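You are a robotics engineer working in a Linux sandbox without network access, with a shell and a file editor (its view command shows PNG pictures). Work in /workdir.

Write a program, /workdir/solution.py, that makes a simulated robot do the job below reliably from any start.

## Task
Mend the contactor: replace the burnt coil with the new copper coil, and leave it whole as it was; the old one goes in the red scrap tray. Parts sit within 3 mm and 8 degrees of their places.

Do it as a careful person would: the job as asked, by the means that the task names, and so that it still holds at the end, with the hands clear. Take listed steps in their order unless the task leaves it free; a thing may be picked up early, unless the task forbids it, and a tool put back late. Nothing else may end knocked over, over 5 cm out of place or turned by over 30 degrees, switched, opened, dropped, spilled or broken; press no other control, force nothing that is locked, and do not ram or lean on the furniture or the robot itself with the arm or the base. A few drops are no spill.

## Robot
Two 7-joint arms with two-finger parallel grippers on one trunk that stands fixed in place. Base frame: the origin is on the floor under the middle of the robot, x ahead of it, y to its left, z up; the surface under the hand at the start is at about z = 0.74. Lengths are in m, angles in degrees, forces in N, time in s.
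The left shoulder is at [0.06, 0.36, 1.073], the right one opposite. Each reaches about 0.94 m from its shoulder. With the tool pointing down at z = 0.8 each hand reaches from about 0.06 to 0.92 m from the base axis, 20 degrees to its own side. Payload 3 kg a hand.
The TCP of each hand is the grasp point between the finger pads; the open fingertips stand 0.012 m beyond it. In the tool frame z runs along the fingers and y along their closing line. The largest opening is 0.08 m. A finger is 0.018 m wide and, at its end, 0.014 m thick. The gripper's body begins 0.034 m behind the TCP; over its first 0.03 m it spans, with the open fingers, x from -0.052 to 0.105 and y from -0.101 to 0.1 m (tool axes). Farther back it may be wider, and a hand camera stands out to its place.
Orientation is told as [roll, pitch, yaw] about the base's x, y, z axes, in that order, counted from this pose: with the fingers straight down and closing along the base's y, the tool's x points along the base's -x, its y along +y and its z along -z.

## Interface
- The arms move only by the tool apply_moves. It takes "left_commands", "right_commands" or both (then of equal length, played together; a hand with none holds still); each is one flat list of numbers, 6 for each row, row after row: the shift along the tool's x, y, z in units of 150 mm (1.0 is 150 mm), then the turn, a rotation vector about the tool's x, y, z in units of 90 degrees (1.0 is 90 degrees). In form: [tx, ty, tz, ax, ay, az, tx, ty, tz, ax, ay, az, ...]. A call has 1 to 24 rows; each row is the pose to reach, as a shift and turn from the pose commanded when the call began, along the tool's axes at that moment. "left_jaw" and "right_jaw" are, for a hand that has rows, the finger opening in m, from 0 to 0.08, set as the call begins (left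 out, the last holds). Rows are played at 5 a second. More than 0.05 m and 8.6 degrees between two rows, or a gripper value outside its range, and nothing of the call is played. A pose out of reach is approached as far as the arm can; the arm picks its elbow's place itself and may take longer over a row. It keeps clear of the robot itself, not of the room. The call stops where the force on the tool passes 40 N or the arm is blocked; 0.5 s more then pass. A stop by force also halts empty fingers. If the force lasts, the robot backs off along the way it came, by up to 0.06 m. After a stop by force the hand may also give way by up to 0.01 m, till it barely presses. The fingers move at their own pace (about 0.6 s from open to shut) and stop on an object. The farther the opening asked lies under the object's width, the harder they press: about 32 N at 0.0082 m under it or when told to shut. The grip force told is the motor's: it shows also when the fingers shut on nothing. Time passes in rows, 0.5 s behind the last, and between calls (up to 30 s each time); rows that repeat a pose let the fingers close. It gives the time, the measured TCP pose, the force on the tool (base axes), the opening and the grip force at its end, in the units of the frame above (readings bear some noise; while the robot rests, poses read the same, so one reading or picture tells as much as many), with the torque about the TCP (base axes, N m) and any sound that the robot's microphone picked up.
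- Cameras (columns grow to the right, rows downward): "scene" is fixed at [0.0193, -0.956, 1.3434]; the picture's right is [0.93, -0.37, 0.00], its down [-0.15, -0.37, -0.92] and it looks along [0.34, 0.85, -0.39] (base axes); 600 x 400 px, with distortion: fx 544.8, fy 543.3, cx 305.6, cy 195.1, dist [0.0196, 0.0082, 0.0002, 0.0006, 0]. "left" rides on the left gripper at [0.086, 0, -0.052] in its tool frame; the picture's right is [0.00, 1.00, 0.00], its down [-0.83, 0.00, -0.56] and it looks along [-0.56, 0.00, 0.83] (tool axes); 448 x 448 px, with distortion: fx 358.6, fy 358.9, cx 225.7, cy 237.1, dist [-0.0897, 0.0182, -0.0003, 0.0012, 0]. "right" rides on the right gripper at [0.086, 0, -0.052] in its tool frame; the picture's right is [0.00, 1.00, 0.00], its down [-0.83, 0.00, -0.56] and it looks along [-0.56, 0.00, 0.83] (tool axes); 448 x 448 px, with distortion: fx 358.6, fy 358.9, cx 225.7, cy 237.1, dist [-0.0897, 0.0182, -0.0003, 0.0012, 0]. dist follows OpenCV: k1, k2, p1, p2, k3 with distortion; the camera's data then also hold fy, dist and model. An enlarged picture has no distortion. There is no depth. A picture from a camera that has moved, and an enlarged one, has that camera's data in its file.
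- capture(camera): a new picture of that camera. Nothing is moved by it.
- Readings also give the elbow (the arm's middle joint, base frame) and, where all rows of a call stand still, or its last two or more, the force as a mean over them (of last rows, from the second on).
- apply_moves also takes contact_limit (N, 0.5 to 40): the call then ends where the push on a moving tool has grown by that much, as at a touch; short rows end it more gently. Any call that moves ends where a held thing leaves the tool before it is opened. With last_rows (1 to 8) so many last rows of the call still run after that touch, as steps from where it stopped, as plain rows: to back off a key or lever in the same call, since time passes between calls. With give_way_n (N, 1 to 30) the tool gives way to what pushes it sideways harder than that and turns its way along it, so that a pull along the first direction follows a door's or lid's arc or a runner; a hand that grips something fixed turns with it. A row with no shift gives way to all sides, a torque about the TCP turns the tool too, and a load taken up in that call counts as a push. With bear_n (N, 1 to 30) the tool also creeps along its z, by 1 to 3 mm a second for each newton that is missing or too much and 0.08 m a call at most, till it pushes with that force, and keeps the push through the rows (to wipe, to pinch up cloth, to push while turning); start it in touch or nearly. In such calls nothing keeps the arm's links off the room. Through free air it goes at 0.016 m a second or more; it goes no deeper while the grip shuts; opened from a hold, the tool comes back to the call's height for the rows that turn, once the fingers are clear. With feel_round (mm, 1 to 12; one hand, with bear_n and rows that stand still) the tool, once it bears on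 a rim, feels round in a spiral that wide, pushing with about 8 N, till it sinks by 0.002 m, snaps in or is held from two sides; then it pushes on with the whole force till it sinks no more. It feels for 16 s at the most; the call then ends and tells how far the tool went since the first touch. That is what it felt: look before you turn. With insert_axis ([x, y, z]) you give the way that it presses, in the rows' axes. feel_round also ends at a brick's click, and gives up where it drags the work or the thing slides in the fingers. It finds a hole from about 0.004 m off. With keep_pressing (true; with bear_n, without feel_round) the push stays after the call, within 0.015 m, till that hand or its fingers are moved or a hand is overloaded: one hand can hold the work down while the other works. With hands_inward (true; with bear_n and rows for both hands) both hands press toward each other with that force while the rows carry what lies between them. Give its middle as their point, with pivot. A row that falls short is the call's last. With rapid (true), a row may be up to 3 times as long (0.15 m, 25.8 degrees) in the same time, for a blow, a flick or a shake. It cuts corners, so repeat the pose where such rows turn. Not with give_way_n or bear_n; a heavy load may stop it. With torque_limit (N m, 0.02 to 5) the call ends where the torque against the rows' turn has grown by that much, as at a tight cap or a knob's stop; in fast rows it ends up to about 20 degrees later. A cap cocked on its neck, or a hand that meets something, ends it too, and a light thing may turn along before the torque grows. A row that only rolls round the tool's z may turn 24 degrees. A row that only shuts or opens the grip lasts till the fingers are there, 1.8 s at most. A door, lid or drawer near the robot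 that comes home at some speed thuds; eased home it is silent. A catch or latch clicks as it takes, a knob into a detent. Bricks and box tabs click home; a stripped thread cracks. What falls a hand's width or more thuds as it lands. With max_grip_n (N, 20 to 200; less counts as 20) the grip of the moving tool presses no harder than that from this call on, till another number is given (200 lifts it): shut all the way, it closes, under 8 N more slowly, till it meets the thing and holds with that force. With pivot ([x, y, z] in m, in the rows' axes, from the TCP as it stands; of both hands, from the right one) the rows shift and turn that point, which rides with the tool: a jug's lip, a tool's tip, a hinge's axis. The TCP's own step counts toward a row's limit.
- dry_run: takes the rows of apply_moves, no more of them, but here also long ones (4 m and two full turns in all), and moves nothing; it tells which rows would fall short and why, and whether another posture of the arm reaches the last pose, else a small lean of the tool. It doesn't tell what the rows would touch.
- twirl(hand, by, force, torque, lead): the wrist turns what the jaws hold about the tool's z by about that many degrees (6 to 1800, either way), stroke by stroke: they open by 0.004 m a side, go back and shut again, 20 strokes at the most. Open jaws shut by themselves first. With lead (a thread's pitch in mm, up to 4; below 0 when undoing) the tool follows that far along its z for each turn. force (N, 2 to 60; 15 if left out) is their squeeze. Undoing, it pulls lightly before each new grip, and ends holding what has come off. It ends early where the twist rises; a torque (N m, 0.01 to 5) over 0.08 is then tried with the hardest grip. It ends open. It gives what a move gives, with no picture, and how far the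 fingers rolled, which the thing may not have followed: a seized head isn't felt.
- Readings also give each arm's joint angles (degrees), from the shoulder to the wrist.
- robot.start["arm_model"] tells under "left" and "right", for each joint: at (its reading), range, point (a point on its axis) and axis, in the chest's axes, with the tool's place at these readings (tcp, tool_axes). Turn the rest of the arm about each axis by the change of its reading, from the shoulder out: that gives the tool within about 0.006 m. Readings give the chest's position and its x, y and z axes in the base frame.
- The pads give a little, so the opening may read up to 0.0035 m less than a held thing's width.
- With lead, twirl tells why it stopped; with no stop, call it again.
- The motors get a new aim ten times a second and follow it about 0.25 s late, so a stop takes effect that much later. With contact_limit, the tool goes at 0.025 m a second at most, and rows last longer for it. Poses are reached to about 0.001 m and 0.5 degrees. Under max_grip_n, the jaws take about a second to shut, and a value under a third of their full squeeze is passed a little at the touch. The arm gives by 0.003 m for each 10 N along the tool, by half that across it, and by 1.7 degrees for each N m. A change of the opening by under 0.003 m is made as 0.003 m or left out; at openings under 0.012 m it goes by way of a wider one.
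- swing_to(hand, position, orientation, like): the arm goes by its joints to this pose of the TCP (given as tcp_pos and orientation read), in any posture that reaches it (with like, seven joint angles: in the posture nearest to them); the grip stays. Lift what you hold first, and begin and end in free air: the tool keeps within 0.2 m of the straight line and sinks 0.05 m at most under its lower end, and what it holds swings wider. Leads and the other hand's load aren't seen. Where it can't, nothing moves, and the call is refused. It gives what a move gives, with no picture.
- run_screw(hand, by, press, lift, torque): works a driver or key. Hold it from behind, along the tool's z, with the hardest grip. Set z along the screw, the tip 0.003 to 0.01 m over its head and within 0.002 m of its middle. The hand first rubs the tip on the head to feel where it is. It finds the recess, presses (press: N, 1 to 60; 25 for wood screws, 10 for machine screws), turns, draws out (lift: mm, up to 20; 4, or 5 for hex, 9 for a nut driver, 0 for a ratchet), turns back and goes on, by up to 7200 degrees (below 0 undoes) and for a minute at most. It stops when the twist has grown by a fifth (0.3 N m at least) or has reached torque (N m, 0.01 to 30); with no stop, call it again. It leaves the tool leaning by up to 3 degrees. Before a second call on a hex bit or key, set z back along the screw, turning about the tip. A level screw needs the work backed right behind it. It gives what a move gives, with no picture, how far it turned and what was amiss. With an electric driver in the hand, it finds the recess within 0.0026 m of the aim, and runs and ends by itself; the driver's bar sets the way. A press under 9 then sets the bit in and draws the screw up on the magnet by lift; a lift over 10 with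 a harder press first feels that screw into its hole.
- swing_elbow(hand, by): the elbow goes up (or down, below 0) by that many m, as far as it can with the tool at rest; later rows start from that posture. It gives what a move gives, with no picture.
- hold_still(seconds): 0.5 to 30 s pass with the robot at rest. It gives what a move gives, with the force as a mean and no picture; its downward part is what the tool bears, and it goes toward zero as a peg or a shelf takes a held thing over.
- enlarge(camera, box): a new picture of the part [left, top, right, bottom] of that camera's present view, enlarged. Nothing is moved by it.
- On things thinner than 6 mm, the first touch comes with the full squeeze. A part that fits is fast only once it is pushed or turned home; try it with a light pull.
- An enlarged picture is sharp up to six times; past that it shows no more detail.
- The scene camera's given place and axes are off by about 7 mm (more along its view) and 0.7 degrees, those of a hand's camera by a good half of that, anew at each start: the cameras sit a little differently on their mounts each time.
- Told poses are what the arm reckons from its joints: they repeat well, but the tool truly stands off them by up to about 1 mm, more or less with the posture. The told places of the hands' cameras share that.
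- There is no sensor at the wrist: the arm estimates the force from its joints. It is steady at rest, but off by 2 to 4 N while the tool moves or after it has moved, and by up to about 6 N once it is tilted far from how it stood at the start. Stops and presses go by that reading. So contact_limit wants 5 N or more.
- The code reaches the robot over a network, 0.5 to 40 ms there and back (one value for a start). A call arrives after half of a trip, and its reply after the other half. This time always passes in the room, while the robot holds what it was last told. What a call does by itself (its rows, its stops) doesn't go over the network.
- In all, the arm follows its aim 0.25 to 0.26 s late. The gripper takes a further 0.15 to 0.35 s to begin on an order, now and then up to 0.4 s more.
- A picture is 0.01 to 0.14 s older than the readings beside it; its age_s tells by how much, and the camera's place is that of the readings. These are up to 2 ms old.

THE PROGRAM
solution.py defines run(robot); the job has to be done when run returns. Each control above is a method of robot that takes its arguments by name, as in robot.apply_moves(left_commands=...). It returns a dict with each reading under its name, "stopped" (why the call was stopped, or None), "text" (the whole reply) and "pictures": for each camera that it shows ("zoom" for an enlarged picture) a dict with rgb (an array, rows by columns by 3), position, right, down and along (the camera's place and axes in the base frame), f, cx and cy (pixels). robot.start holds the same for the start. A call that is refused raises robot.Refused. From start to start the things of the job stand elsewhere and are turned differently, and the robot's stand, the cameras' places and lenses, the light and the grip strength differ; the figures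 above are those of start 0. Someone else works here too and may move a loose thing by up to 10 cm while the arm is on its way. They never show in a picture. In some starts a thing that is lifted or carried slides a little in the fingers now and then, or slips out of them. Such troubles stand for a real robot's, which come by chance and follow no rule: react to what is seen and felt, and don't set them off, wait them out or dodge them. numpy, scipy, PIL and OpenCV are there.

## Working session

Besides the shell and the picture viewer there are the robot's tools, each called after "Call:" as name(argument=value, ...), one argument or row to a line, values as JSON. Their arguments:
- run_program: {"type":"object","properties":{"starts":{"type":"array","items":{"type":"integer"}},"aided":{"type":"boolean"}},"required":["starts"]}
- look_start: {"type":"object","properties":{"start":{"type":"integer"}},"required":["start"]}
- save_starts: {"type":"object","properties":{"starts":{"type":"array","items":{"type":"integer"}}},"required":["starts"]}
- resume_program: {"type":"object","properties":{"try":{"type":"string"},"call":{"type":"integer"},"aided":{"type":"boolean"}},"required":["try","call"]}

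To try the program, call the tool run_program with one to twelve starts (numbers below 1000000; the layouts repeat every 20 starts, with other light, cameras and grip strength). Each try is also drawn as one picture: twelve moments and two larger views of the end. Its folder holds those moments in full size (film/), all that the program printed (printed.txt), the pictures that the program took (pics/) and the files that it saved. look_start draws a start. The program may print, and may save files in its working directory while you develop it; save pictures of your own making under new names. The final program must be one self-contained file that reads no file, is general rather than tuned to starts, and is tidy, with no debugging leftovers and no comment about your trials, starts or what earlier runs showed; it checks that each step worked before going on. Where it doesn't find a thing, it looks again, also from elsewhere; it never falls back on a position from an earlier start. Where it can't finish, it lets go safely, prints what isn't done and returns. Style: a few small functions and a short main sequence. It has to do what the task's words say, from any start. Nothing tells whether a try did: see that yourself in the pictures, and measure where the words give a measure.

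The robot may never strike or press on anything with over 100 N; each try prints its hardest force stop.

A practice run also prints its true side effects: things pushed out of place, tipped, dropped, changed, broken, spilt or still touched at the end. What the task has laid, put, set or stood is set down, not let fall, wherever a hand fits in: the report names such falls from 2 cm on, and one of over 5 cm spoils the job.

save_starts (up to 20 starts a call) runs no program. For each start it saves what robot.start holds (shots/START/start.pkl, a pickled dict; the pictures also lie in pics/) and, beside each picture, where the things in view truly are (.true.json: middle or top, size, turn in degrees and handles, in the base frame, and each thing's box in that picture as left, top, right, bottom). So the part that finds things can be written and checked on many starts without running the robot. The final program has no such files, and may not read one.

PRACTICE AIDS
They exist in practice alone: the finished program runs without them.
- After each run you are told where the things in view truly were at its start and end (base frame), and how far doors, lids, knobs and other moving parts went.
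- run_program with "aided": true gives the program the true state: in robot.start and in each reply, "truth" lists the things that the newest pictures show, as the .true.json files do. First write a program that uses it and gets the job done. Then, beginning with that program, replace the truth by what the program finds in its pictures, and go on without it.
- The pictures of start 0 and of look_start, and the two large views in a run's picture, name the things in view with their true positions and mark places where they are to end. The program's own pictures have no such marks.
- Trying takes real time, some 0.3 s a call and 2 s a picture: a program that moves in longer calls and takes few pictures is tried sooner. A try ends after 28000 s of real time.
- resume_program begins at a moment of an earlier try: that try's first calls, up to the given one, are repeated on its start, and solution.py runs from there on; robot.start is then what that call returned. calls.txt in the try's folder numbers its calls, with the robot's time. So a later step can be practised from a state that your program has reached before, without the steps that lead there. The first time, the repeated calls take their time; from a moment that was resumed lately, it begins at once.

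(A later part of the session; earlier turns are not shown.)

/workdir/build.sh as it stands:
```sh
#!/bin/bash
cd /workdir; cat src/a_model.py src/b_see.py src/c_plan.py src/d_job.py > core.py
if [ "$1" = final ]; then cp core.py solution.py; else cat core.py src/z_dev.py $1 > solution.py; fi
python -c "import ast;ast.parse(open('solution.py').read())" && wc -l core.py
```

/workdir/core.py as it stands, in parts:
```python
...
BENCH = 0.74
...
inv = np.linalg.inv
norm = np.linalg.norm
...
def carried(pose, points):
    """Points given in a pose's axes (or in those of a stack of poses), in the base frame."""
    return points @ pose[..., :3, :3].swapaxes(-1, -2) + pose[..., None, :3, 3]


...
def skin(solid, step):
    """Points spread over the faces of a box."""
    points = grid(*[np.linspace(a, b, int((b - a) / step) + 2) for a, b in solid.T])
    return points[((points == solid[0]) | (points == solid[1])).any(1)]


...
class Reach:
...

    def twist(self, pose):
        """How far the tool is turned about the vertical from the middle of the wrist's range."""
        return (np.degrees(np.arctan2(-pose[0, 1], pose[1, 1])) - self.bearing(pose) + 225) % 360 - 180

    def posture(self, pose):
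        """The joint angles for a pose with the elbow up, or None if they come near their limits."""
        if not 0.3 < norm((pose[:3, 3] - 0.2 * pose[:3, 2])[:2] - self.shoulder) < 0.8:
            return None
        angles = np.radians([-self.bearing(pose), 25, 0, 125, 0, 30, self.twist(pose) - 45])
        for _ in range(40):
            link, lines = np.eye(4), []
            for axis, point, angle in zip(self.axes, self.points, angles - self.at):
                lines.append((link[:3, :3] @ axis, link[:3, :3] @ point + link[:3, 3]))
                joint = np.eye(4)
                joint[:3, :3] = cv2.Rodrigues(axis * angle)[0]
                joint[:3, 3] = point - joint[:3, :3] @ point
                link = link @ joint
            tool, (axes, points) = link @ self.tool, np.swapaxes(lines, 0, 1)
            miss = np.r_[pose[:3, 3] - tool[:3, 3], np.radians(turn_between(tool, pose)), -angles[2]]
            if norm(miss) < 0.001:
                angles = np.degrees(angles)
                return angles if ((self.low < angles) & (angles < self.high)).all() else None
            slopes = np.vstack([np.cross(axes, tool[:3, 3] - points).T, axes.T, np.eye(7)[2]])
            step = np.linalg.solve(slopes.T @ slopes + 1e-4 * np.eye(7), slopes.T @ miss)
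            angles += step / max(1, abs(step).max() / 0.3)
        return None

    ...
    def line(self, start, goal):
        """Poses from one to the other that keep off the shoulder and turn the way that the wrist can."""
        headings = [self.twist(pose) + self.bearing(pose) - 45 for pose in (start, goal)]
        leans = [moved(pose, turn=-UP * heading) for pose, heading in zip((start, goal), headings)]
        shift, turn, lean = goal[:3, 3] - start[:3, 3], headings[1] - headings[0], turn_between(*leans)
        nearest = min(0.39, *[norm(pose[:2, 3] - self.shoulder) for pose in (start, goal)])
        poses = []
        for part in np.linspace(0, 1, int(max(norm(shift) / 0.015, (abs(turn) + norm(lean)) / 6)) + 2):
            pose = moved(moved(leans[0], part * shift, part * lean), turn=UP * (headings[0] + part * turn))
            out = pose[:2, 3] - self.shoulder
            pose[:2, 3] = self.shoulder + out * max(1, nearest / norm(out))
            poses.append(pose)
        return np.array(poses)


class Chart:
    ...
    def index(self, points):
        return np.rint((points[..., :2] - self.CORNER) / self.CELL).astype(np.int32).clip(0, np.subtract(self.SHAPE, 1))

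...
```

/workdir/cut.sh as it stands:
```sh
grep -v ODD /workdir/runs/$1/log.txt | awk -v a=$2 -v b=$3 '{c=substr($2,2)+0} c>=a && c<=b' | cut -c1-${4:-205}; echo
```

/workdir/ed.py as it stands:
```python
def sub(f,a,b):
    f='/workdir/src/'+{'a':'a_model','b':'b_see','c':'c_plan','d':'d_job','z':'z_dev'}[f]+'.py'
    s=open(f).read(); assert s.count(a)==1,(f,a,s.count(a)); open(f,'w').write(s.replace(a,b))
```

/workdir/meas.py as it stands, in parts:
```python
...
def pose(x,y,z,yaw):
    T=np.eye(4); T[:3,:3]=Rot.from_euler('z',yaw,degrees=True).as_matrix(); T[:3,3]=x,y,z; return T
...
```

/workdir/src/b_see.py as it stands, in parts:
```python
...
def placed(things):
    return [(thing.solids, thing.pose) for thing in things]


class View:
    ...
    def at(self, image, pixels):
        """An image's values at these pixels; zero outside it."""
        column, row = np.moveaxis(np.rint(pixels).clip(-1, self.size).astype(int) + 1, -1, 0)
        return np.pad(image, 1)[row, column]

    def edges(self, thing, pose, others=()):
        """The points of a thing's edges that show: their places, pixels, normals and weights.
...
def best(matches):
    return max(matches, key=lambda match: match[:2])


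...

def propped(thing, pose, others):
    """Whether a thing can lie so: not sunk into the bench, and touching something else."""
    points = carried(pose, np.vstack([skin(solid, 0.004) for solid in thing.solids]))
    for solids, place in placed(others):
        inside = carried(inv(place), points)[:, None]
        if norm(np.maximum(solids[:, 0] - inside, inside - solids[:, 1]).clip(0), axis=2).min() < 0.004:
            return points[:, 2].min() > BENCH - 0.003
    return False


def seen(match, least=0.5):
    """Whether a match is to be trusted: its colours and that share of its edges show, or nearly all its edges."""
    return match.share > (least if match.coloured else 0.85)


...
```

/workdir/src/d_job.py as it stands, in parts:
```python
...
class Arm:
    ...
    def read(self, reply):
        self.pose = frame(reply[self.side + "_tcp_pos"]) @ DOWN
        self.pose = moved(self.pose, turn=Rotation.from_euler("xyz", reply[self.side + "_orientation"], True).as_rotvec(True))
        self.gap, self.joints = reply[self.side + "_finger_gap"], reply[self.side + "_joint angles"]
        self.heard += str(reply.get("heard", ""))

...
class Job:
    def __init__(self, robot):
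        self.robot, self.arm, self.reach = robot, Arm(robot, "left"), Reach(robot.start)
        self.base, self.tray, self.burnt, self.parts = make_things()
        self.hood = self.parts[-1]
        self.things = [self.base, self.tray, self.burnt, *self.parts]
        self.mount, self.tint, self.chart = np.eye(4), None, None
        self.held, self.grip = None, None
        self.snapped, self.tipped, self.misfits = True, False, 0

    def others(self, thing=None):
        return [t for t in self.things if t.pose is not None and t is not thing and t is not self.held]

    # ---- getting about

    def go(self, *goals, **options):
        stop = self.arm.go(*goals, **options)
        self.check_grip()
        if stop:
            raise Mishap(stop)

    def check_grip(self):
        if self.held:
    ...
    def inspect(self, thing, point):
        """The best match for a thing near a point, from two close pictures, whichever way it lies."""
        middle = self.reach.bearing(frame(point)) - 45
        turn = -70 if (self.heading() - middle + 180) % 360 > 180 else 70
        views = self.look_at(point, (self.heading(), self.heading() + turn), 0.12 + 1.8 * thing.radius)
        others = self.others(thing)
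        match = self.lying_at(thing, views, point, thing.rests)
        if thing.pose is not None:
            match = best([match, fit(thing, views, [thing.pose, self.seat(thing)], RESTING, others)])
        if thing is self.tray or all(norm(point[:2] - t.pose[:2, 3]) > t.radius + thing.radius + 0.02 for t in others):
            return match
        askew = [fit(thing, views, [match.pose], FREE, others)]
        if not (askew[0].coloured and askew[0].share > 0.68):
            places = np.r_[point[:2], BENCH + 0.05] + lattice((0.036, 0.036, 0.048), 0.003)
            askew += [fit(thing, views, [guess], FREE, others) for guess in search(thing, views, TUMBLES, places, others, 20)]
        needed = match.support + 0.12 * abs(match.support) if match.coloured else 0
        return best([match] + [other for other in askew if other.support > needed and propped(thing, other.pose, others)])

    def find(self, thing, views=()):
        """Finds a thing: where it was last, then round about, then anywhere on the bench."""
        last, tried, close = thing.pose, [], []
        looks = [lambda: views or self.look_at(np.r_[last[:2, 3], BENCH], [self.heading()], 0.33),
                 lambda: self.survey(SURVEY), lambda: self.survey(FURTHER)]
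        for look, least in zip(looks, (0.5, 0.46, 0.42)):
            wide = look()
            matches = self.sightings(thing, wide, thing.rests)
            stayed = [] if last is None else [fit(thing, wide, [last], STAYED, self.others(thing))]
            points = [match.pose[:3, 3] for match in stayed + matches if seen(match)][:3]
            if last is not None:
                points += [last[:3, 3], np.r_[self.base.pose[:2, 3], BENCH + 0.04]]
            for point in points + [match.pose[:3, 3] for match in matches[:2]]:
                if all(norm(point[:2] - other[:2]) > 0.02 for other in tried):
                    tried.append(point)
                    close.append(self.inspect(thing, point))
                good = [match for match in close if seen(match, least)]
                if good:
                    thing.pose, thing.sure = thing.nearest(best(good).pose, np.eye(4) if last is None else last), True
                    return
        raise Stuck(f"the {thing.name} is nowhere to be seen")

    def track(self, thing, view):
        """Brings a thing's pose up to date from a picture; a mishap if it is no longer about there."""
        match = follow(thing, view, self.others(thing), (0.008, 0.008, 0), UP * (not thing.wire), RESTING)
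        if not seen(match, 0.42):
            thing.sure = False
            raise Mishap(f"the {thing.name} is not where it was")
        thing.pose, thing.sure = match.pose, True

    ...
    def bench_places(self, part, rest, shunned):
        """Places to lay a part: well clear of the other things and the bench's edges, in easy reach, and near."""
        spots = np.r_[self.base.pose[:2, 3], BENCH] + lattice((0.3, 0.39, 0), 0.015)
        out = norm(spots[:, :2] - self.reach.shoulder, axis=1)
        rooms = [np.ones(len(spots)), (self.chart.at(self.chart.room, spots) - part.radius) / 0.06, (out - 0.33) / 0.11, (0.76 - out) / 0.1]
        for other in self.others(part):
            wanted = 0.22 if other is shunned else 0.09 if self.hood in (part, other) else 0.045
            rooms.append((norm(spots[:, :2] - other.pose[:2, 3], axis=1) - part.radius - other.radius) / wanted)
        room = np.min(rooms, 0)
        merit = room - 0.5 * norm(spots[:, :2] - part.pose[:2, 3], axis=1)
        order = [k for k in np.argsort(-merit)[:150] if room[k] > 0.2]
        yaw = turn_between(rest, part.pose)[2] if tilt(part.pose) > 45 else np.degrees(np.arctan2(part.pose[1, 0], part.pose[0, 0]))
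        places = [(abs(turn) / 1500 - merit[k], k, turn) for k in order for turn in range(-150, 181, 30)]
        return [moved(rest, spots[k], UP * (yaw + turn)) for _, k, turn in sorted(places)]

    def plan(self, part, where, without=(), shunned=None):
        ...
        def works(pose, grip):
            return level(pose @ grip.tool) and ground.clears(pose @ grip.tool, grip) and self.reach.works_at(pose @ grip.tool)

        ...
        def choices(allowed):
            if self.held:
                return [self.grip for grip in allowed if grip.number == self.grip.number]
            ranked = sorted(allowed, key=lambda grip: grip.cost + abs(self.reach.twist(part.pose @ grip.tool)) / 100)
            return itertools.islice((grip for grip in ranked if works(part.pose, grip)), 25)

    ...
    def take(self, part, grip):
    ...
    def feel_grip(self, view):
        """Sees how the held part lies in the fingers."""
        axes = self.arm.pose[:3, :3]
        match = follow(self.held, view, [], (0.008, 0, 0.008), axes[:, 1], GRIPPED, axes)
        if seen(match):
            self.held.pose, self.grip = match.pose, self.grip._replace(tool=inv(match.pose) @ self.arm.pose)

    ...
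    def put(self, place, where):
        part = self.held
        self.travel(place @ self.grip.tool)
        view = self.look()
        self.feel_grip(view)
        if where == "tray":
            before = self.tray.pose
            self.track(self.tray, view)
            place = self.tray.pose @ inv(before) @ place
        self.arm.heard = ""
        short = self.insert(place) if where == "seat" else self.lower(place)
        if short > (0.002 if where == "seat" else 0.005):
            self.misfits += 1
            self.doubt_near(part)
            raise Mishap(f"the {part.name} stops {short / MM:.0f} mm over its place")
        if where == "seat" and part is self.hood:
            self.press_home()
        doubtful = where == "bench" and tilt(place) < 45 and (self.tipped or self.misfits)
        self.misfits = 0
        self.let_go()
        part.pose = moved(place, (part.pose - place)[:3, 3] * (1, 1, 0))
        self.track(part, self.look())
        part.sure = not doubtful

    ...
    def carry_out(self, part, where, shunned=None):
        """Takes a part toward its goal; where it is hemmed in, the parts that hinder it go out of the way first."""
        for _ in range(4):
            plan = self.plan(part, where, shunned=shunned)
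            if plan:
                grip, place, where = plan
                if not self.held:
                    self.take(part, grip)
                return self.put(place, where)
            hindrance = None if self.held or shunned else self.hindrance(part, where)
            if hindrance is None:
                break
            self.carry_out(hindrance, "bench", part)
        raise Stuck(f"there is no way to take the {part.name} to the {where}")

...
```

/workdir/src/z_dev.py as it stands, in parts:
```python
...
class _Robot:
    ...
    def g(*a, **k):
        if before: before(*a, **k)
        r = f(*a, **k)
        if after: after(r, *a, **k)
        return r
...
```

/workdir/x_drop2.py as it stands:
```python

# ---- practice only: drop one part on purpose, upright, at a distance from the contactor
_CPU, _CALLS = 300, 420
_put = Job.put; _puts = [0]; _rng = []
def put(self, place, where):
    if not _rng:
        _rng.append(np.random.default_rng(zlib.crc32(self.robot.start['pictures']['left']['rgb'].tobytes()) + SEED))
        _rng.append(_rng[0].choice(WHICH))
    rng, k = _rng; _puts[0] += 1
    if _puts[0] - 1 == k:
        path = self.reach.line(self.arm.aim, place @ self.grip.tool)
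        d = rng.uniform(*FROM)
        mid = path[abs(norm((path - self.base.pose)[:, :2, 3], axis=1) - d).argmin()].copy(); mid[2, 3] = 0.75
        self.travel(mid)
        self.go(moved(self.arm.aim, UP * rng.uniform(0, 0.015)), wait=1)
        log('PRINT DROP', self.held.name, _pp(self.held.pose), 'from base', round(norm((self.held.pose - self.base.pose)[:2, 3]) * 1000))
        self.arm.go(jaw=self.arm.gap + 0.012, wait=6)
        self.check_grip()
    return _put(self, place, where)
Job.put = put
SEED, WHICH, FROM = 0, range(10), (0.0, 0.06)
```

Call:
run_program(
  starts=[50,53,55,57,58,59,60,61],
  aided=true,
)

```text
start 50: the program ran to its end; ended at 422 s after 261 calls; force stops 0; side effects: none; picture: runs/023_start50/film.png
truly, at the start (base frame, m): copper coil middle [0.564, -0.164, 0.754], turned 163.0 degrees; blue contact carrier middle [0.54, 0.03, 0.821], turned -90.0 degrees; contactor hood middle [0.54, 0.03, 0.792], turned -90.0 degrees; red scrap tray top [0.455, -0.169, 0.744], turned 86.0 degrees; red scrap tray middle [0.455, -0.169, 0.755], turned 86.0 degrees; leaflet middle [0.83, -0.083, 0.873], turned -102.0 degrees
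truly, at the end (base frame, m): blue contact carrier middle [0.541, 0.03, 0.821], turned -90.0 degrees; contactor hood middle [0.54, 0.03, 0.792], turned -90.0 degrees; burnt coil middle [0.455, -0.17, 0.758], turned -90.0 degrees; red scrap tray top [0.455, -0.169, 0.744], turned 86.0 degrees; red scrap tray middle [0.455, -0.169, 0.755], turned 86.0 degrees; leaflet middle [0.83, -0.083, 0.873], turned -102.0 degrees
Trying again: the core is not in the fingers.
Trying again: the core has moved.
Trying again: the core stops 5 mm over its place.
The contactor is mended and the burnt coil is in the scrap tray.

start 53: the program ran to its end; ended at 480 s after 342 calls; force stops 0; side effects: none; picture: runs/023_start53/film.png
truly, at the start (base frame, m): copper coil middle [0.559, 0.185, 0.754], turned 23.0 degrees; blue contact carrier middle [0.49, 0.08, 0.821], turned -90.0 degrees; contactor hood middle [0.49, 0.08, 0.792], turned -90.0 degrees; red scrap tray top [0.45, -0.101, 0.744], turned -111.0 degrees; red scrap tray middle [0.45, -0.101, 0.755], turned -111.0 degrees; leaflet middle [0.793, -0.037, 0.873], turned -69.0 degrees
truly, at the end (base frame, m): copper coil middle [0.558, 0.191, 0.754], turned 30.0 degrees; return spring middle [0.49, 0.08, 0.794], turned -90.0 degrees; moving core middle [0.595, -0.025, 0.757], turned -89.0 degrees; blue contact carrier middle [0.504, 0.29, 0.754], turned -90.0 degrees; contactor hood middle [0.668, -0.034, 0.78], turned 108.0 degrees; burnt coil middle [0.49, 0.08, 0.773], turned -90.0 degrees; red scrap tray top [0.45, -0.101, 0.744], turned -111.0 degrees; leaflet middle [0.801, -0.036, 0.873], turned -70.0 degrees; red scrap tray middle [0.45, -0.101, 0.755], turned -111.0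 degrees
he core stops 10 mm over its place.
Trying again: the core stops 10 mm over its place.
Trying again: the core stops 10 mm over its place.
Trying again: the core stops 10 mm over its place.
Trying again: the core stops 10 mm over its place.
Trying again: the core stops 9 mm over its place.
Trying again: the core stops 9 mm over its place.
Trying again: the core stops 9 mm over its place.
Trying again: the core stops 10 mm over its place.
Trying again: the core stops 10 mm over its place.
Trying again: the core stops 10 mm over its place.
Trying again: the core stops 10 mm over its place.
Trying again: the core stops 10 mm over its place.
Trying again: the core stops 10 mm over its place.
Trying again: the core stops 10 mm over its place.
Trying again: the core stops 9 mm over its place.
Trying again: the core stops 10 mm over its place.
Trying again: the core stops 10 mm over its place.
Trying again: the core stops 9 mm over its place.
Trying again: the core stops 9 mm over its place.
Trying again: the core stops 9 mm over its place.
Trying again: the core stops 9 mm over its place.
Trying again: the core stops 10 mm over its place.
Trying again: the core stops 9 mm over its place.
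Trying again: the core stops 10 mm over its place.
Trying again: the core stops 10 mm over its place.
Trying again: the core stops 10 mm over its place.
Trying again: the core stops 10 mm over its place.
Trying again: the core stops 10 mm over its place.
Trying again: the core stops 9 mm over its place.
Trying again: the core stops 9 mm over its place.
Trying again: the core stops 9 mm over its place.
Trying again: the core stops 10 mm over its place.
Trying again: the core stops 10 mm over its place.
Trying again: the core stops 10 mm over its place.
Trying again: the core stops 10 mm over its place.
Trying again: the core stops 10 mm over its place.
Trying again: the core stops 10 mm over its place.
Trying again: the core stops 10 mm over its place.
Trying again: the core stops 10 mm over its place.
Trying again: the core stops 10 mm over its place.
Trying again: the core stops 10 mm over its place.
Trying again: the core stops 10 mm over its place.
Trying again: the core stops 9 mm over its place.
Trying again: the core stops 10 mm over its place.
Trying again: the core stops 10 mm over its place.
Trying again: the core stops 9 mm over its place.
Trying again: the core stops 10 mm over its place.
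Trying again: the core stops 10 mm over its place.
Not finished: too many tries.

start 55: the program ran to its end; ended at 645 s after 421 calls; force stops 0; side effects: none; picture: runs/023_start55/film.png
truly, at the start (base frame, m): copper coil middle [0.367, 0.185, 0.754], turned -152.0 degrees; blue contact carrier middle [0.44, 0.08, 0.821], turned -90.0 degrees; contactor hood middle [0.44, 0.08, 0.792], turned -90.0 degrees; red scrap tray top [0.453, -0.081, 0.744], turned -124.0 degrees; red scrap tray middle [0.453, -0.081, 0.755], turned -124.0 degrees; leaflet middle [0.662, 0.098, 0.873], turned -89.0 degrees
truly, at the end (base frame, m): copper coil middle [0.319, 0.08, 0.76], turned -52.0 degrees; return spring middle [0.32, -0.131, 0.747], turned -90.0 degrees; moving core middle [0.321, 0.004, 0.757], turned -90.0 degrees; blue contact carrier middle [0.365, -0.22, 0.754], turned -90.0 degrees; contactor hood middle [0.47, 0.29, 0.78], turned -90.0 degrees; burnt coil middle [0.453, -0.08, 0.758], turned -90.0 degrees; red scrap tray top [0.453, -0.081, 0.744], turned -124.0 degrees; red scrap tray middle [0.453, -0.081, 0.755], turned -124.0 degrees; leaflet middle [0.662, 0.098, 0.873], turned -89.0 degrees
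Trying again: the new coil is not in the fingers.
Trying again: the new coil is not where it was.
Trying again: the new coil is not where it was.
Trying again: the new coil is not where it was.
Trying again: the new coil is not where it was.
Trying again: the new coil is not where it was.
Trying again: the new coil is not where it was.
Trying again: the new coil is not where it was.
Trying again: the new coil is not where it was.
Trying again: the new coil is not where it was.
Trying again: the new coil is not where it was.
Trying again: the new coil is not where it was.
Trying again: the new coil is not where it was.
Trying again: the new coil is not where it was.
Trying again: the new coil is not where it was.
Trying again: the new coil is not where it was.
Trying again: the new coil is not where it was.

start 57: the program ran to its end; ended at 405 s after 250 calls; force stops 0; side effects: none; picture: runs/023_start57/film.png
truly, at the start (base frame, m): copper coil middle [0.497, 0.019, 0.754], turned 108.0 degrees; blue contact carrier middle [0.44, 0.13, 0.821], turned -90.0 degrees; contactor hood middle [0.44, 0.13, 0.792], turned -90.0 degrees; red scrap tray top [0.376, -0.085, 0.744], turned -112.0 degrees; red scrap tray middle [0.376, -0.085, 0.755], turned -112.0 degrees; leaflet middle [0.741, 0.131, 0.873], turned -73.0 degrees
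truly, at the end (base frame, m): blue contact carrier middle [0.439, 0.129, 0.821], turned -90.0 degrees; contactor hood middle [0.44, 0.13, 0.792], turned -90.0 degrees; burnt coil middle [0.379, -0.086, 0.758], turned -89.0 degrees; red scrap tray top [0.376, -0.085, 0.744], turned -112.0 degrees; red scrap tray middle [0.376, -0.085, 0.755], turned -112.0 degrees; leaflet middle [0.741, 0.131, 0.873], turned -73.0 degrees
Trying again: the hood is not in the fingers.
The contactor is mended and the burnt coil is in the scrap tray.

start 58: the program ran to its end; ended at 734 s after 421 calls; force stops 0; side effects: none; picture: runs/023_start58/film.png
truly, at the start (base frame, m): copper coil middle [0.554, 0.146, 0.754], turned 37.0 degrees; blue contact carrier middle [0.44, 0.13, 0.821], turned -90.0 degrees; contactor hood middle [0.44, 0.13, 0.792], turned -90.0 degrees; red scrap tray top [0.506, -0.011, 0.744], turned 16.0 degrees; red scrap tray middle [0.506, -0.011, 0.755], turned 16.0 degrees; leaflet middle [0.719, 0.187, 0.873], turned -88.0 degrees
truly, at the end (base frame, m): copper coil middle [0.35, -0.199, 0.76], turned 26.0 degrees; return spring middle [0.44, -0.156, 0.747], turned -90.0 degrees; moving core middle [0.364, -0.093, 0.757], turned -90.0 degrees; blue contact carrier middle [0.334, 0.01, 0.754], turned -90.0 degrees; contactor hood middle [0.515, 0.325, 0.78], turned -90.0 degrees; burnt coil middle [0.507, -0.011, 0.758], turned -90.0 degrees; red scrap tray top [0.506, -0.011, 0.744], turned 16.0 degrees; red scrap tray middle [0.506, -0.011, 0.755], turned 16.0 degrees; black contact wafer middle [0.545, -0.605, 0.747], turned -93.0 degrees
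Trying again: the new coil is not in the fingers.
Trying again: the arm fell short.
Trying again: the arm fell short.
Trying again: the arm fell short.
Trying again: the arm fell short.
Trying again: the arm fell short.
Trying again: the arm fell short.
Trying again: the arm fell short.
Trying again: the arm fell short.
Trying again: the arm fell short.
Trying again: the arm fell short.
Trying again: the arm fell short.
Trying again: the arm fell short.
Trying again: the arm fell short.
Trying again: the arm fell short.
Trying again: the new coil is not where it was.
Trying again: the new coil is not where it was.
Trying again: the new coil is not where it was.
Trying again: the new coil is not where it was.
Trying again: the new coil is not where it was.
Trying again: the new coil is not where it was.
Trying again: the new coil is not where it was.
Trying again: the new coil is not where it was.
Trying again: the new coil is not where it was.
Trying again: the new coil is not where it was.
Trying again: the new coil is not where it was.
Trying again: the new coil is not where it was.
Trying again: the new coil is not where it was.
Trying again: the new coil is not where it was.
Trying again: the new coil is not where it was.
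Trying again: the new coil is not where it was.
Trying again: the new coil is not where it was.
Trying again: the new coil is not where it was.

start 59: the program ran to its end; ended at 336 s after 205 calls; force stops 0; side effects: none; picture: runs/023_start59/film.png
truly, at the start (base frame, m): copper coil middle [0.534, 0.239, 0.754], turned 86.0 degrees; blue contact carrier middle [0.54, 0.13, 0.821], turned -90.0 degrees; contactor hood middle [0.54, 0.13, 0.792], turned -90.0 degrees; red scrap tray top [0.47, -0.159, 0.744], turned -129.0 degrees; red scrap tray middle [0.47, -0.159, 0.755], turned -129.0 degrees; leaflet middle [0.761, 0.185, 0.873], turned -96.0 degrees
truly, at the end (base frame, m): copper coil middle [0.54, 0.131, 0.773], turned -89.0 degrees; blue contact carrier middle [0.54, 0.131, 0.821], turned -90.0 degrees; contactor hood middle [0.54, 0.13, 0.792], turned -90.0 degrees; burnt coil middle [0.469, -0.158, 0.758], turned -90.0 degrees; red scrap tray top [0.47, -0.159, 0.744], turned -129.0 degrees; red scrap tray middle [0.47, -0.159, 0.755], turned -129.0 degrees; leaflet middle [0.761, 0.185, 0.873], turned -96.0 degrees
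Trying again: the new coil is not in the fingers.
The contactor is mended and the burnt coil is in the scrap tray.

start 60: the program ran to its end; ended at 326 s after 193 calls; force stops 0; side effects: none; picture: runs/023_start60/film.png
truly, at the start (base frame, m): copper coil middle [0.396, 0.015, 0.754], turned 74.0 degrees; blue contact carrier middle [0.44, 0.13, 0.821], turned -90.0 degrees; contactor hood middle [0.44, 0.13, 0.792], turned -90.0 degrees; red scrap tray top [0.371, -0.121, 0.744], turned -83.0 degrees; leaflet middle [0.682, 0.102, 0.873], turned -75.0 degrees; red scrap tray middle [0.371, -0.121, 0.755], turned -83.0 degrees
truly, at the end (base frame, m): copper coil middle [0.44, 0.13, 0.773], turned 90.0 degrees; return spring middle [0.441, 0.13, 0.794], turned -90.0 degrees; moving core middle [0.44, 0.131, 0.796], turned -90.0 degrees; blue contact carrier middle [0.441, 0.131, 0.821], turned -90.0 degrees; contactor hood middle [0.516, 0.201, 0.767], turned 14.0 degrees; burnt coil middle [0.371, -0.122, 0.758], turned -90.0 degrees; red scrap tray top [0.371, -0.121, 0.744], turned -83.0 degrees; leaflet middle [0.682, 0.102, 0.873], turned -75.0 degrees; red scrap tray middle [0.371, -0.121, 0.755], turned -83.0 degrees
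Trying again: the hood is not in the fingers.
Not finished: there is no way to take the hood to the seat.

start 61: the program ran to its end; ended at 513 s after 295 calls; force stops 0; side effects: none; picture: runs/023_start61/film.png
truly, at the start (base frame, m): copper coil middle [0.419, 0.128, 0.754], turned -17.0 degrees; blue contact carrier middle [0.49, 0.08, 0.821], turned -90.0 degrees; contactor hood middle [0.49, 0.08, 0.792], turned -90.0 degrees; red scrap tray top [0.461, -0.132, 0.744], turned -71.0 degrees; leaflet middle [0.758, 0.086, 0.873], turned -71.0 degrees; red scrap tray middle [0.461, -0.132, 0.755], turned -71.0 degrees
truly, at the end (base frame, m): blue contact carrier middle [0.49, 0.08, 0.821], turned -90.0 degrees; contactor hood middle [0.49, 0.08, 0.792], turned -90.0 degrees; burnt coil middle [0.463, -0.133, 0.758], turned -90.0 degrees; red scrap tray top [0.462, -0.133, 0.744], turned -71.0 degrees; red scrap tray middle [0.462, -0.133, 0.755], turned -71.0 degrees; leaflet middle [0.758, 0.086, 0.873], turned -71.0 degrees
Trying again: the spring is not in the fingers.
Trying again: the spring is not where it was.
Trying again: something is in the way of the fingers at the spring.
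The contactor is mended and the burnt coil is in the scrap tray.
```

```bash
cd /workdir; f() { grep -E "PRINT|found|PLAN|ODD|follow|truth moved" runs/023_start$1/log.txt | awk '/DROP|not in the f/{f=1} f' | head -$2 | tail -n +$3 | cut -c1-190; }; echo == 53; f 53 26 1 | grep -v follow; echo == 55; f 55 10 1; echo == 58; f 58 40 1 | grep -v "follow" | head -12;  f 58 70 1 | grep -B2 -m1 "not where"
```

```text
== 53
  68.2 c34 PRINT DROP hood [521.7, 109.4, 900.5] yaw 94.5 tilt 0.1 from base 43
  70.3 c35      truth moved copper coil [0.559, 0.185, 0.754] -> [0.558, 0.191, 0.754] 30.0 0
  70.3 c35 PRINT Trying again: the hood is not in the fingers.
 177.6 c77   found hood [255.6, 73.1, 766.7] yaw -154.8 tilt 90.0 | err [-390.4, 69.1, -28.3] true yaw 140.0 tilt 145
 194.7 c83   found carrier [489.8, 80.0, 820.9] yaw 90.2 tilt 0.1 | err [-0.2, -0.0, -0.1] true yaw -90.0 tilt 0
 207.0 c89   found new coil [558.5, 190.8, 754.0] yaw 30.6 tilt 0.0 | err [0.5, -0.2, -0.0] true yaw 30.0 tilt 0
 207.0 c89 PLAN carrier bench -> bench cost 0.0 [505.1, 290.0, 754.0] yaw 90.2 tilt 0.0 cpu 59
 244.9 c112   found core [490.4, 79.7, 794.6] yaw 90.4 tilt 0.8 | err [0.4, -0.3, -1.4] true yaw -90.0 tilt 0
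 244.9 c112 PLAN core bench -> bench cost 0.0 [595.1, -25.0, 757.0] yaw 90.4 tilt 0.0 cpu 63
 261.1 c120      truth moved contactor hood [0.646, 0.004, 0.795] -> [0.658, -0.02, 0.781] 110.0 177
 263.2 c123 PRINT Trying again: the core stops 9 mm over its place.
 263.2 c123 PLAN core bench -> bench cost 0.0 [595.1, -25.0, 757.0] yaw 90.6 tilt 0.0 cpu 64
 267.1 c127 PRINT Trying again: the core stops 10 mm over its place.
 267.1 c127 PLAN core bench -> bench cost 0.0 [595.1, -25.0, 757.0] yaw 90.6 tilt 0.0 cpu 65
 271.1 c131 PRINT Trying again: the core stops 10 mm over its place.
 271.1 c131 PLAN core bench -> bench cost 0.0 [595.1, -25.0, 757.0] yaw 90.5 tilt 0.0 cpu 65
== 55
 205.2 c129 PRINT DROP new coil [424.4, 117.5, 808.3] yaw -48.5 tilt 0.2 from base 40
 207.1 c130 PRINT Trying again: the new coil is not in the fingers.
 223.2 c138   found new coil [352.6, 173.0, 760.0] yaw -51.9 tilt 90.0 | err [-0.4, 1.0, 0.0] true yaw -53.0 tilt 90
 223.2 c138 PLAN new coil seat -> bench cost 35.5 [320.0, 80.6, 759.9] yaw -51.9 tilt 90.0 cpu 20
 233.5 c141   follow v40 new coil  1 47 0.86 d [ 0.4 -0.2  0. ] [353.0, 172.8, 760.1] yaw -52.7 tilt 90.0 | err [0.0, 0.8, 0.1] true yaw -53.0 tilt 90
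 236.9 c144   follow v41 new coil  1 54 0.92 d [ 0.4 -0.2 -0. ] [353.4, 172.6, 760.0] yaw -52.4 tilt 90.0 | err [0.4, 0.6, 0.0] true yaw -53.0 tilt 90
 243.0 c148   follow v42 new coil HELD 1 52 0.91 d [ 0.4 -0.2  0.1] [320.5, 80.2, 771.8] yaw -52.0 tilt 90.2 | err [0.5, 0.2, -0.2] true yaw -52.0 tilt 90
 250.8 c154   follow v43 new coil  1 48 0.87 d [ 0.  -0.3  0. ] [319.6, 79.9, 759.9] yaw -52.0 tilt 90.0 | err [0.6, -0.1, -0.1] true yaw -52.0 tilt 90
 250.8 c154 PLAN new coil seat -> bench cost 33.0 [455.0, -219.4, 754.0] yaw -40.6 tilt 0.0 cpu 21
 261.6 c157   follow v44 new coil  1 81 0.82 d [-0.8  0.8  0.1] [318.8, 80.7, 760.0] yaw -52.0 tilt 90.0 | err [-0.2, 0.7, 0.0] true yaw -52.0 tilt 90
== 58
 184.6 c113 PRINT DROP new coil [465.5, 134.2, 810.8] yaw 78.3 tilt 0.1 from base 26
 186.8 c114 PRINT Trying again: the new coil is not in the fingers.
 201.7 c122   found new coil [550.2, 141.8, 754.0] yaw -82.9 tilt 180.0 | err [0.2, -0.2, -0.0] true yaw 97.0 tilt 180
 201.7 c122 PLAN new coil seat -> bench cost 77.5 [350.1, -199.5, 754.0] yaw -82.9 tilt 180.0 cpu 19
 233.6 c139 PLAN new coil seat -> bench cost 70.5 [350.1, -199.5, 759.9] yaw -154.2 tilt 90.0 cpu 21
 238.5 c140 PRINT Trying again: the arm fell short.
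 239.4 c141 PLAN new coil seat -> bench cost 70.5 [350.1, -199.5, 759.9] yaw -154.2 tilt 90.0 cpu 21
 240.8 c142 PRINT Trying again: the arm fell short.
 241.8 c143 PLAN new coil seat -> bench cost 70.5 [350.1, -199.5, 759.9] yaw -154.2 tilt 90.0 cpu 21
 243.0 c144 PRINT Trying again: the arm fell short.
 244.0 c145 PLAN new coil seat -> bench cost 70.5 [350.1, -199.5, 759.9] yaw -154.2 tilt 90.0 cpu 22
 245.3 c146 PRINT Trying again: the arm fell short.
 303.9 c186   follow v44 new coil  1 70 0.75 d [-1.4  2.   0.1] [349.2, -198.0, 760.0] yaw -153.8 tilt 90.0 | err [-0.8, 1.0, -0.0] true yaw 26.0 tilt 90
 307.1 c189   follow v45 new coil  0 54 0.77 d [ 0.2 -0.5  0.4] [349.4, -198.6, 760.3] yaw -153.6 tilt 90.0 | err [-0.6, 0.4, 0.3] true yaw 26.0 tilt 90
 307.1 c189 PRINT Trying again: the new coil is not where it was.
```

```bash
cd /workdir; awk '$1>=139 && $1<=142' runs/023_start58/moves.txt | cut -c1-260; ./cut.sh 023_start58 140 141; grep -E "inspect" runs/023_start53/log.txt | sed -n 3,14p | cut -c1-150; grep -E "PRINT|found|PLAN|ODD" runs/023_start60/log.txt | tail -4 | cut -c1-170; grep "found hood" runs/023_start60/log.txt; grep -E "PRINT|found|PLAN|ODD" runs/023_start61/log.txt | tail -n +5 | cut -c1-170
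```

```text
140 238.5 {'left_jaw': 0.04980000000000001} 24 [12.7, 0.1, 12.7, 96.9, 3.8, -85.5] [0.3504, -0.1978, 0.8235] [-0.3, 49.8, -85.5] [-2.0, -1.5, -1.4] 0.0497 0.1 [68.2, 80.1, -1.4, 25.8, -14.2, 121.7, -20.0] 1.0461 None
141 239.4 {'left_jaw': 0.049800000000000004} 2 [0.0, 0.0, 0.0, 0.0, 0.0, 0.0] [0.3503, -0.1978, 0.8235] [-0.3, 49.8, -85.5] [-2.0, -1.5, -1.6] 0.0497 0.0 [68.3, 80.1, -1.4, 25.8, -14.2, 121.6, -20.1] 1.0461 None
142 240.8 {'left_jaw': 0.04980000000000001} 20 [-0.3, 13.6, -1.2, 72.9, 3.9, -56.3] [0.3494, -0.1972, 0.8232] [-0.4, 49.9, -85.0] [-1.0, -1.5, -1.6] 0.0497 0.0 [68.3, 79.2, -1.8, 27.4, -13.4, 121.1, -19.5] 1.0512 None
 238.5 c140 PRINT Trying again: the arm fell short.
 239.4 c141 PLAN new coil seat -> bench cost 70.5 [350.1, -199.5, 759.9] yaw -154.2 tilt 90.0 cpu 21

  82.5 c43   inspect v15 [0.522 0.11  0.901] 1 -41 0.06 [496.0, 96.4, 777.7] yaw -2.5 tilt 90.0 | err [-150.0, 92.4, -17.3] true yaw 140.0 tilt 145
  97.7 c47   inspect v17 [0.49 0.08 0.78] 1 -35 0.15 [489.5, 81.3, 766.7] yaw -1.0 tilt 90.0 | err [-156.5, 77.3, -28.3] true yaw 140.0 tilt 145
 115.3 c52   inspect v19 [ 0.646 -0.005  0.764] 1 13 0.32 [670.0, 16.6, 766.7] yaw 49.5 tilt 90.0 | err [24.0, 12.6, -28.3] true yaw 140.0 tilt 145
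 124.3 c56   inspect v21 [0.295 0.011 0.778] 1 0 0.0 [521.7, 109.5, 900.5] yaw 94.5 tilt 0.1 | err [-124.3, 105.5, 105.5] true yaw 140.0 tilt 145
 153.0 c66   inspect v25 [0.252 0.101 0.779] 1 59 0.45 [255.6, 73.1, 766.7] yaw -154.8 tilt 90.0 | err [-390.4, 69.1, -28.3] true yaw 140.0 tilt 145
 160.2 c70   inspect v27 [0.638 0.018 0.778] 1 44 0.37 [632.2, 6.5, 780.0] yaw -55.5 tilt 180.0 | err [-13.8, 2.5, -15.0] true yaw 140.0 tilt 145
 194.7 c83   inspect v33 [0.49  0.08  0.821] 1 151 0.78 [489.8, 80.0, 820.9] yaw 90.2 tilt 0.1 | err [-0.2, -0.0, -0.1] true yaw -90.0 tilt 0
 207.0 c89   inspect v36 [0.558 0.19  0.754] 1 164 0.73 [558.5, 190.8, 754.0] yaw 30.6 tilt 0.0 | err [0.5, -0.2, -0.0] true yaw 30.0 tilt 0
 244.9 c112   inspect v43 [0.491 0.08  0.796] 1 63 0.79 [490.4, 79.7, 794.6] yaw 90.4 tilt 0.8 | err [0.4, -0.3, -1.4] true yaw -90.0 tilt 0
 276.8 c162 PLAN core seat -> seat cost 0.0 [440.0, 129.4, 796.0] yaw 90.1 tilt 0.1 cpu 30
 302.0 c177 PLAN carrier seat -> seat cost 0.0 [440.0, 130.0, 821.0] yaw 90.1 tilt 0.1 cpu 31
 323.8 c192 PRINT NO PLAN hood seat
 323.8 c192 PRINT Not finished: there is no way to take the hood to the seat.
  79.1 c43   found hood [516.1, 199.9, 766.7] yaw 13.9 tilt 90.0 | err [0.1, -1.1, -0.3] true yaw 14.0 tilt 90
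 100.0 c55 PLAN core bench -> bench cost 0.0 [370.2, 5.5, 757.0] yaw 90.1 tilt 0.0 cpu 13
 122.4 c71 PLAN spring bench -> bench cost 0.0 [370.2, -234.5, 747.0] yaw 90.1 tilt 0.0 cpu 14
 136.5 c81 PRINT DROP spring [479.8, 53.2, 814.8] yaw 90.1 tilt 0.1 from base 29
 138.6 c82 PRINT Trying again: the spring is not in the fingers.
 150.6 c90   found spring [257.3, 94.8, 753.0] yaw -176.5 tilt 90.0 | err [-257.7, 108.8, -0.0] true yaw -8.0 tilt 90
 162.2 c96   found burnt coil [490.2, 80.7, 773.0] yaw 90.0 tilt 0.0 | err [0.2, 0.7, -0.0] true yaw -90.0 tilt 0
 162.2 c96 PLAN burnt coil tray -> tray cost 0.0 [461.8, -131.6, 758.0] yaw 90.0 tilt 0.0 cpu 19
 185.0 c111 PLAN new coil seat -> seat cost 0.0 [490.2, 80.5, 773.0] yaw 90.1 tilt 0.0 cpu 20
 211.6 c127 PLAN spring seat -> bench cost 29.5 [370.2, -234.5, 747.0] yaw -95.5 tilt 0.0 cpu 21
 222.3 c131 PRINT Trying again: the spring is not where it was.
 286.1 c162   found spring [524.5, -15.8, 753.0] yaw 170.3 tilt 90.0 | err [-0.5, 0.2, 0.0] true yaw 172.0 tilt 90
 286.1 c162 PLAN spring seat -> bench cost 25.0 [370.2, -234.5, 753.0] yaw -99.7 tilt 90.0 cpu 39
 300.3 c166 PRINT Trying again: something is in the way of the fingers at the spring.
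 313.7 c174   found spring [524.8, -15.6, 753.0] yaw -9.2 tilt 90.0 | err [-0.2, 0.4, 0.0] true yaw 172.0 tilt 90
 330.0 c181   found carrier [595.1, -24.3, 754.1] yaw 90.3 tilt 0.0 | err [0.1, 0.7, 0.1] true yaw -90.0 tilt 0
 341.1 c188   found scrap tray [462.6, -133.0, 754.2] yaw -71.1 tilt 0.1 | err [0.6, 0.0, -0.8] true yaw -71.0 tilt 0
 341.1 c188 PLAN spring seat -> bench cost 30.0 [370.2, -234.5, 753.0] yaw 20.8 tilt 90.0 cpu 49
 366.7 c203 PLAN spring seat -> bench cost 29.5 [370.2, -234.5, 747.0] yaw -74.0 tilt 0.0 cpu 50
 402.3 c226   found spring [367.5, -235.3, 747.1] yaw -96.0 tilt 0.0 | err [-0.5, 0.7, 0.1] true yaw 64.0 tilt 0
 402.3 c226 PLAN spring seat -> seat cost 0.0 [490.2, 80.5, 794.0] yaw 90.1 tilt 0.0 cpu 52
 428.2 c242 PLAN core seat -> seat cost 0.0 [490.3, 80.2, 796.0] yaw 90.1 tilt 0.0 cpu 52
 454.2 c258 PLAN carrier seat -> seat cost 0.0 [490.2, 80.4, 821.0] yaw 90.1 tilt 0.0 cpu 53
 475.7 c273 PLAN hood seat -> seat cost 0.0 [490.2, 80.5, 792.0] yaw 90.1 tilt 0.0 cpu 54
 511.4 c294 PRINT The contactor is mended and the burnt coil is in the scrap tray.
```

```bash
cd /workdir; cat > /tmp/e6.py <<'EOF'
from ed import sub
sub('b','''    """Whether a match is to be trusted: its colours and that share of its edges show, or nearly all its edges."""
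    return match.share > (least if match.coloured else 0.85)
''','''    return match.coloured and match.share > least
''')
sub('d','''        if not seen(match, 0.42):''','''        if match.share < 0.42:''')
sub('d','''        if seen(match):
            self.held.pose''','''        if match.share > 0.5:
            self.held.pose''')
# on the bench only
sub('d','''                good = [match for match in close if seen(match, least)]
''','''                good = [match for match in close if seen(match, least) and (last is None or self.room(match.pose[:3, 3]))]
''')
sub('d','''    # ---- getting about
''','''    def room(self, points):
        """How far these points are from where the bare bench ends."""
        return self.chart.at(self.chart.room, points)

    # ---- getting about
''')
sub('d','''(self.chart.at(self.chart.room, spots) - part.radius) / 0.06''','''(self.room(spots) - part.radius) / 0.06''')
sub('d','''        if thing is self.tray or all(norm(point[:2] - t.pose[:2, 3]) > t.radius + thing.radius + 0.02 for t in others):
            return match
''','''        free = min([norm(point[:2] - t.pose[:2, 3]) - t.radius for t in others] + [self.room(point) if thing.pose is not None else 1])
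        if thing is self.tray or free > thing.radius + 0.02:
            return match
''')
sub('d','''        return best([match] + [other for other in askew if other.support > needed and propped(thing, other.pose, others)])
''','''        return best([match] + [other for other in askew if other.support > needed and self.propped(thing, other.pose)])

    def propped(self, thing, pose):
        """Whether a thing can lie so: not sunk into the bench, and touching something else."""
        points = carried(pose, np.vstack([skin(solid, 0.004) for solid in thing.solids]))
        gaps = [self.room(points).min()]
        for solids, place in placed(self.others(thing)):
            inside = carried(inv(place), points)[:, None]
            gaps.append(norm(np.maximum(solids[:, 0] - inside, inside - solids[:, 1]).clip(0), axis=2).min())
        return min(gaps) < 0.004 and points[:, 2].min() > BENCH - 0.003
''')
s=open('/workdir/src/b_see.py').read()
a=s.index('def propped'); b=s.index('def seen'); open('/workdir/src/b_see.py','w').write(s[:a]+s[b:])
sub('c','''        if not 0.3 < norm((pose[:3, 3] - 0.2 * pose[:3, 2])[:2] - self.shoulder) < 0.8:
''','''        if not 0.3 < norm(self.wrist(pose)) < 0.8:
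''')
sub('c','''    def twist(self, pose):
''','''    def wrist(self, pose):
        """Where the wrist is for a pose, seen from above and counted from the shoulder."""
        return (pose[:3, 3] - 0.2 * pose[:3, 2])[:2] - self.shoulder

    def twist(self, pose):
''')
sub('c','''        nearest = min(0.39, *[norm(pose[:2, 3] - self.shoulder) for pose in (start, goal)])
''','''        limits = [0.39, 0.7, norm(self.wrist(start)), norm(self.wrist(goal))]
''')
sub('c','''            out = pose[:2, 3] - self.shoulder
            pose[:2, 3] = self.shoulder + out * max(1, nearest / norm(out))
''','''            out = self.wrist(pose)
            pose[:2, 3] += out * (norm(out).clip(min(limits), max(limits)) / norm(out) - 1)
''')
sub('c','''that keep off the shoulder and turn''','''that keep the wrist in easy reach and turn''')
sub('d','''                if not self.held:
                    self.take(part, grip)
''','''                if not self.held:
                    self.failed_grips[grip.number] += 1
                    self.take(part, grip)
                    self.failed_grips.clear()
''')
sub('d','''(grip for grip in ranked if works(part.pose, grip)), 25)''','''(g for g in ranked if self.failed_grips[g.number] < 3 and works(part.pose, g)), 25)''')
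sub('d','''        self.snapped, self.tipped, self.misfits = True, False, 0
''','''        self.snapped, self.tipped, self.misfits = True, False, 0
        self.failed_grips, self.failed_places = collections.Counter(), []
''')
sub('d','''        room = np.min(rooms, 0)
''','''        rooms += [norm(spots[:, :2] - place[:2, 3], axis=1) / 0.12 for place in self.failed_places]
        room = np.min(rooms, 0)
''')
sub('d','''            self.misfits += 1
''','''            self.misfits += 1
            self.failed_places += [place] * (where == "bench")
''')
EOF
PYTHONPATH=. python /tmp/e6.py; ./build.sh x_drop2.py; sed -i 's/^def print(\*a): .*/def print(*a):\n    log("PRINT", *a); _p[0] += 1\n    if _p[0] < 5 or "again" not in a[0]: builtins.print(*a)\n_p = [0]/' src/z_dev.py; ./build.sh x_drop2.py
```

```text
1205 core.py
1205 core.py
```

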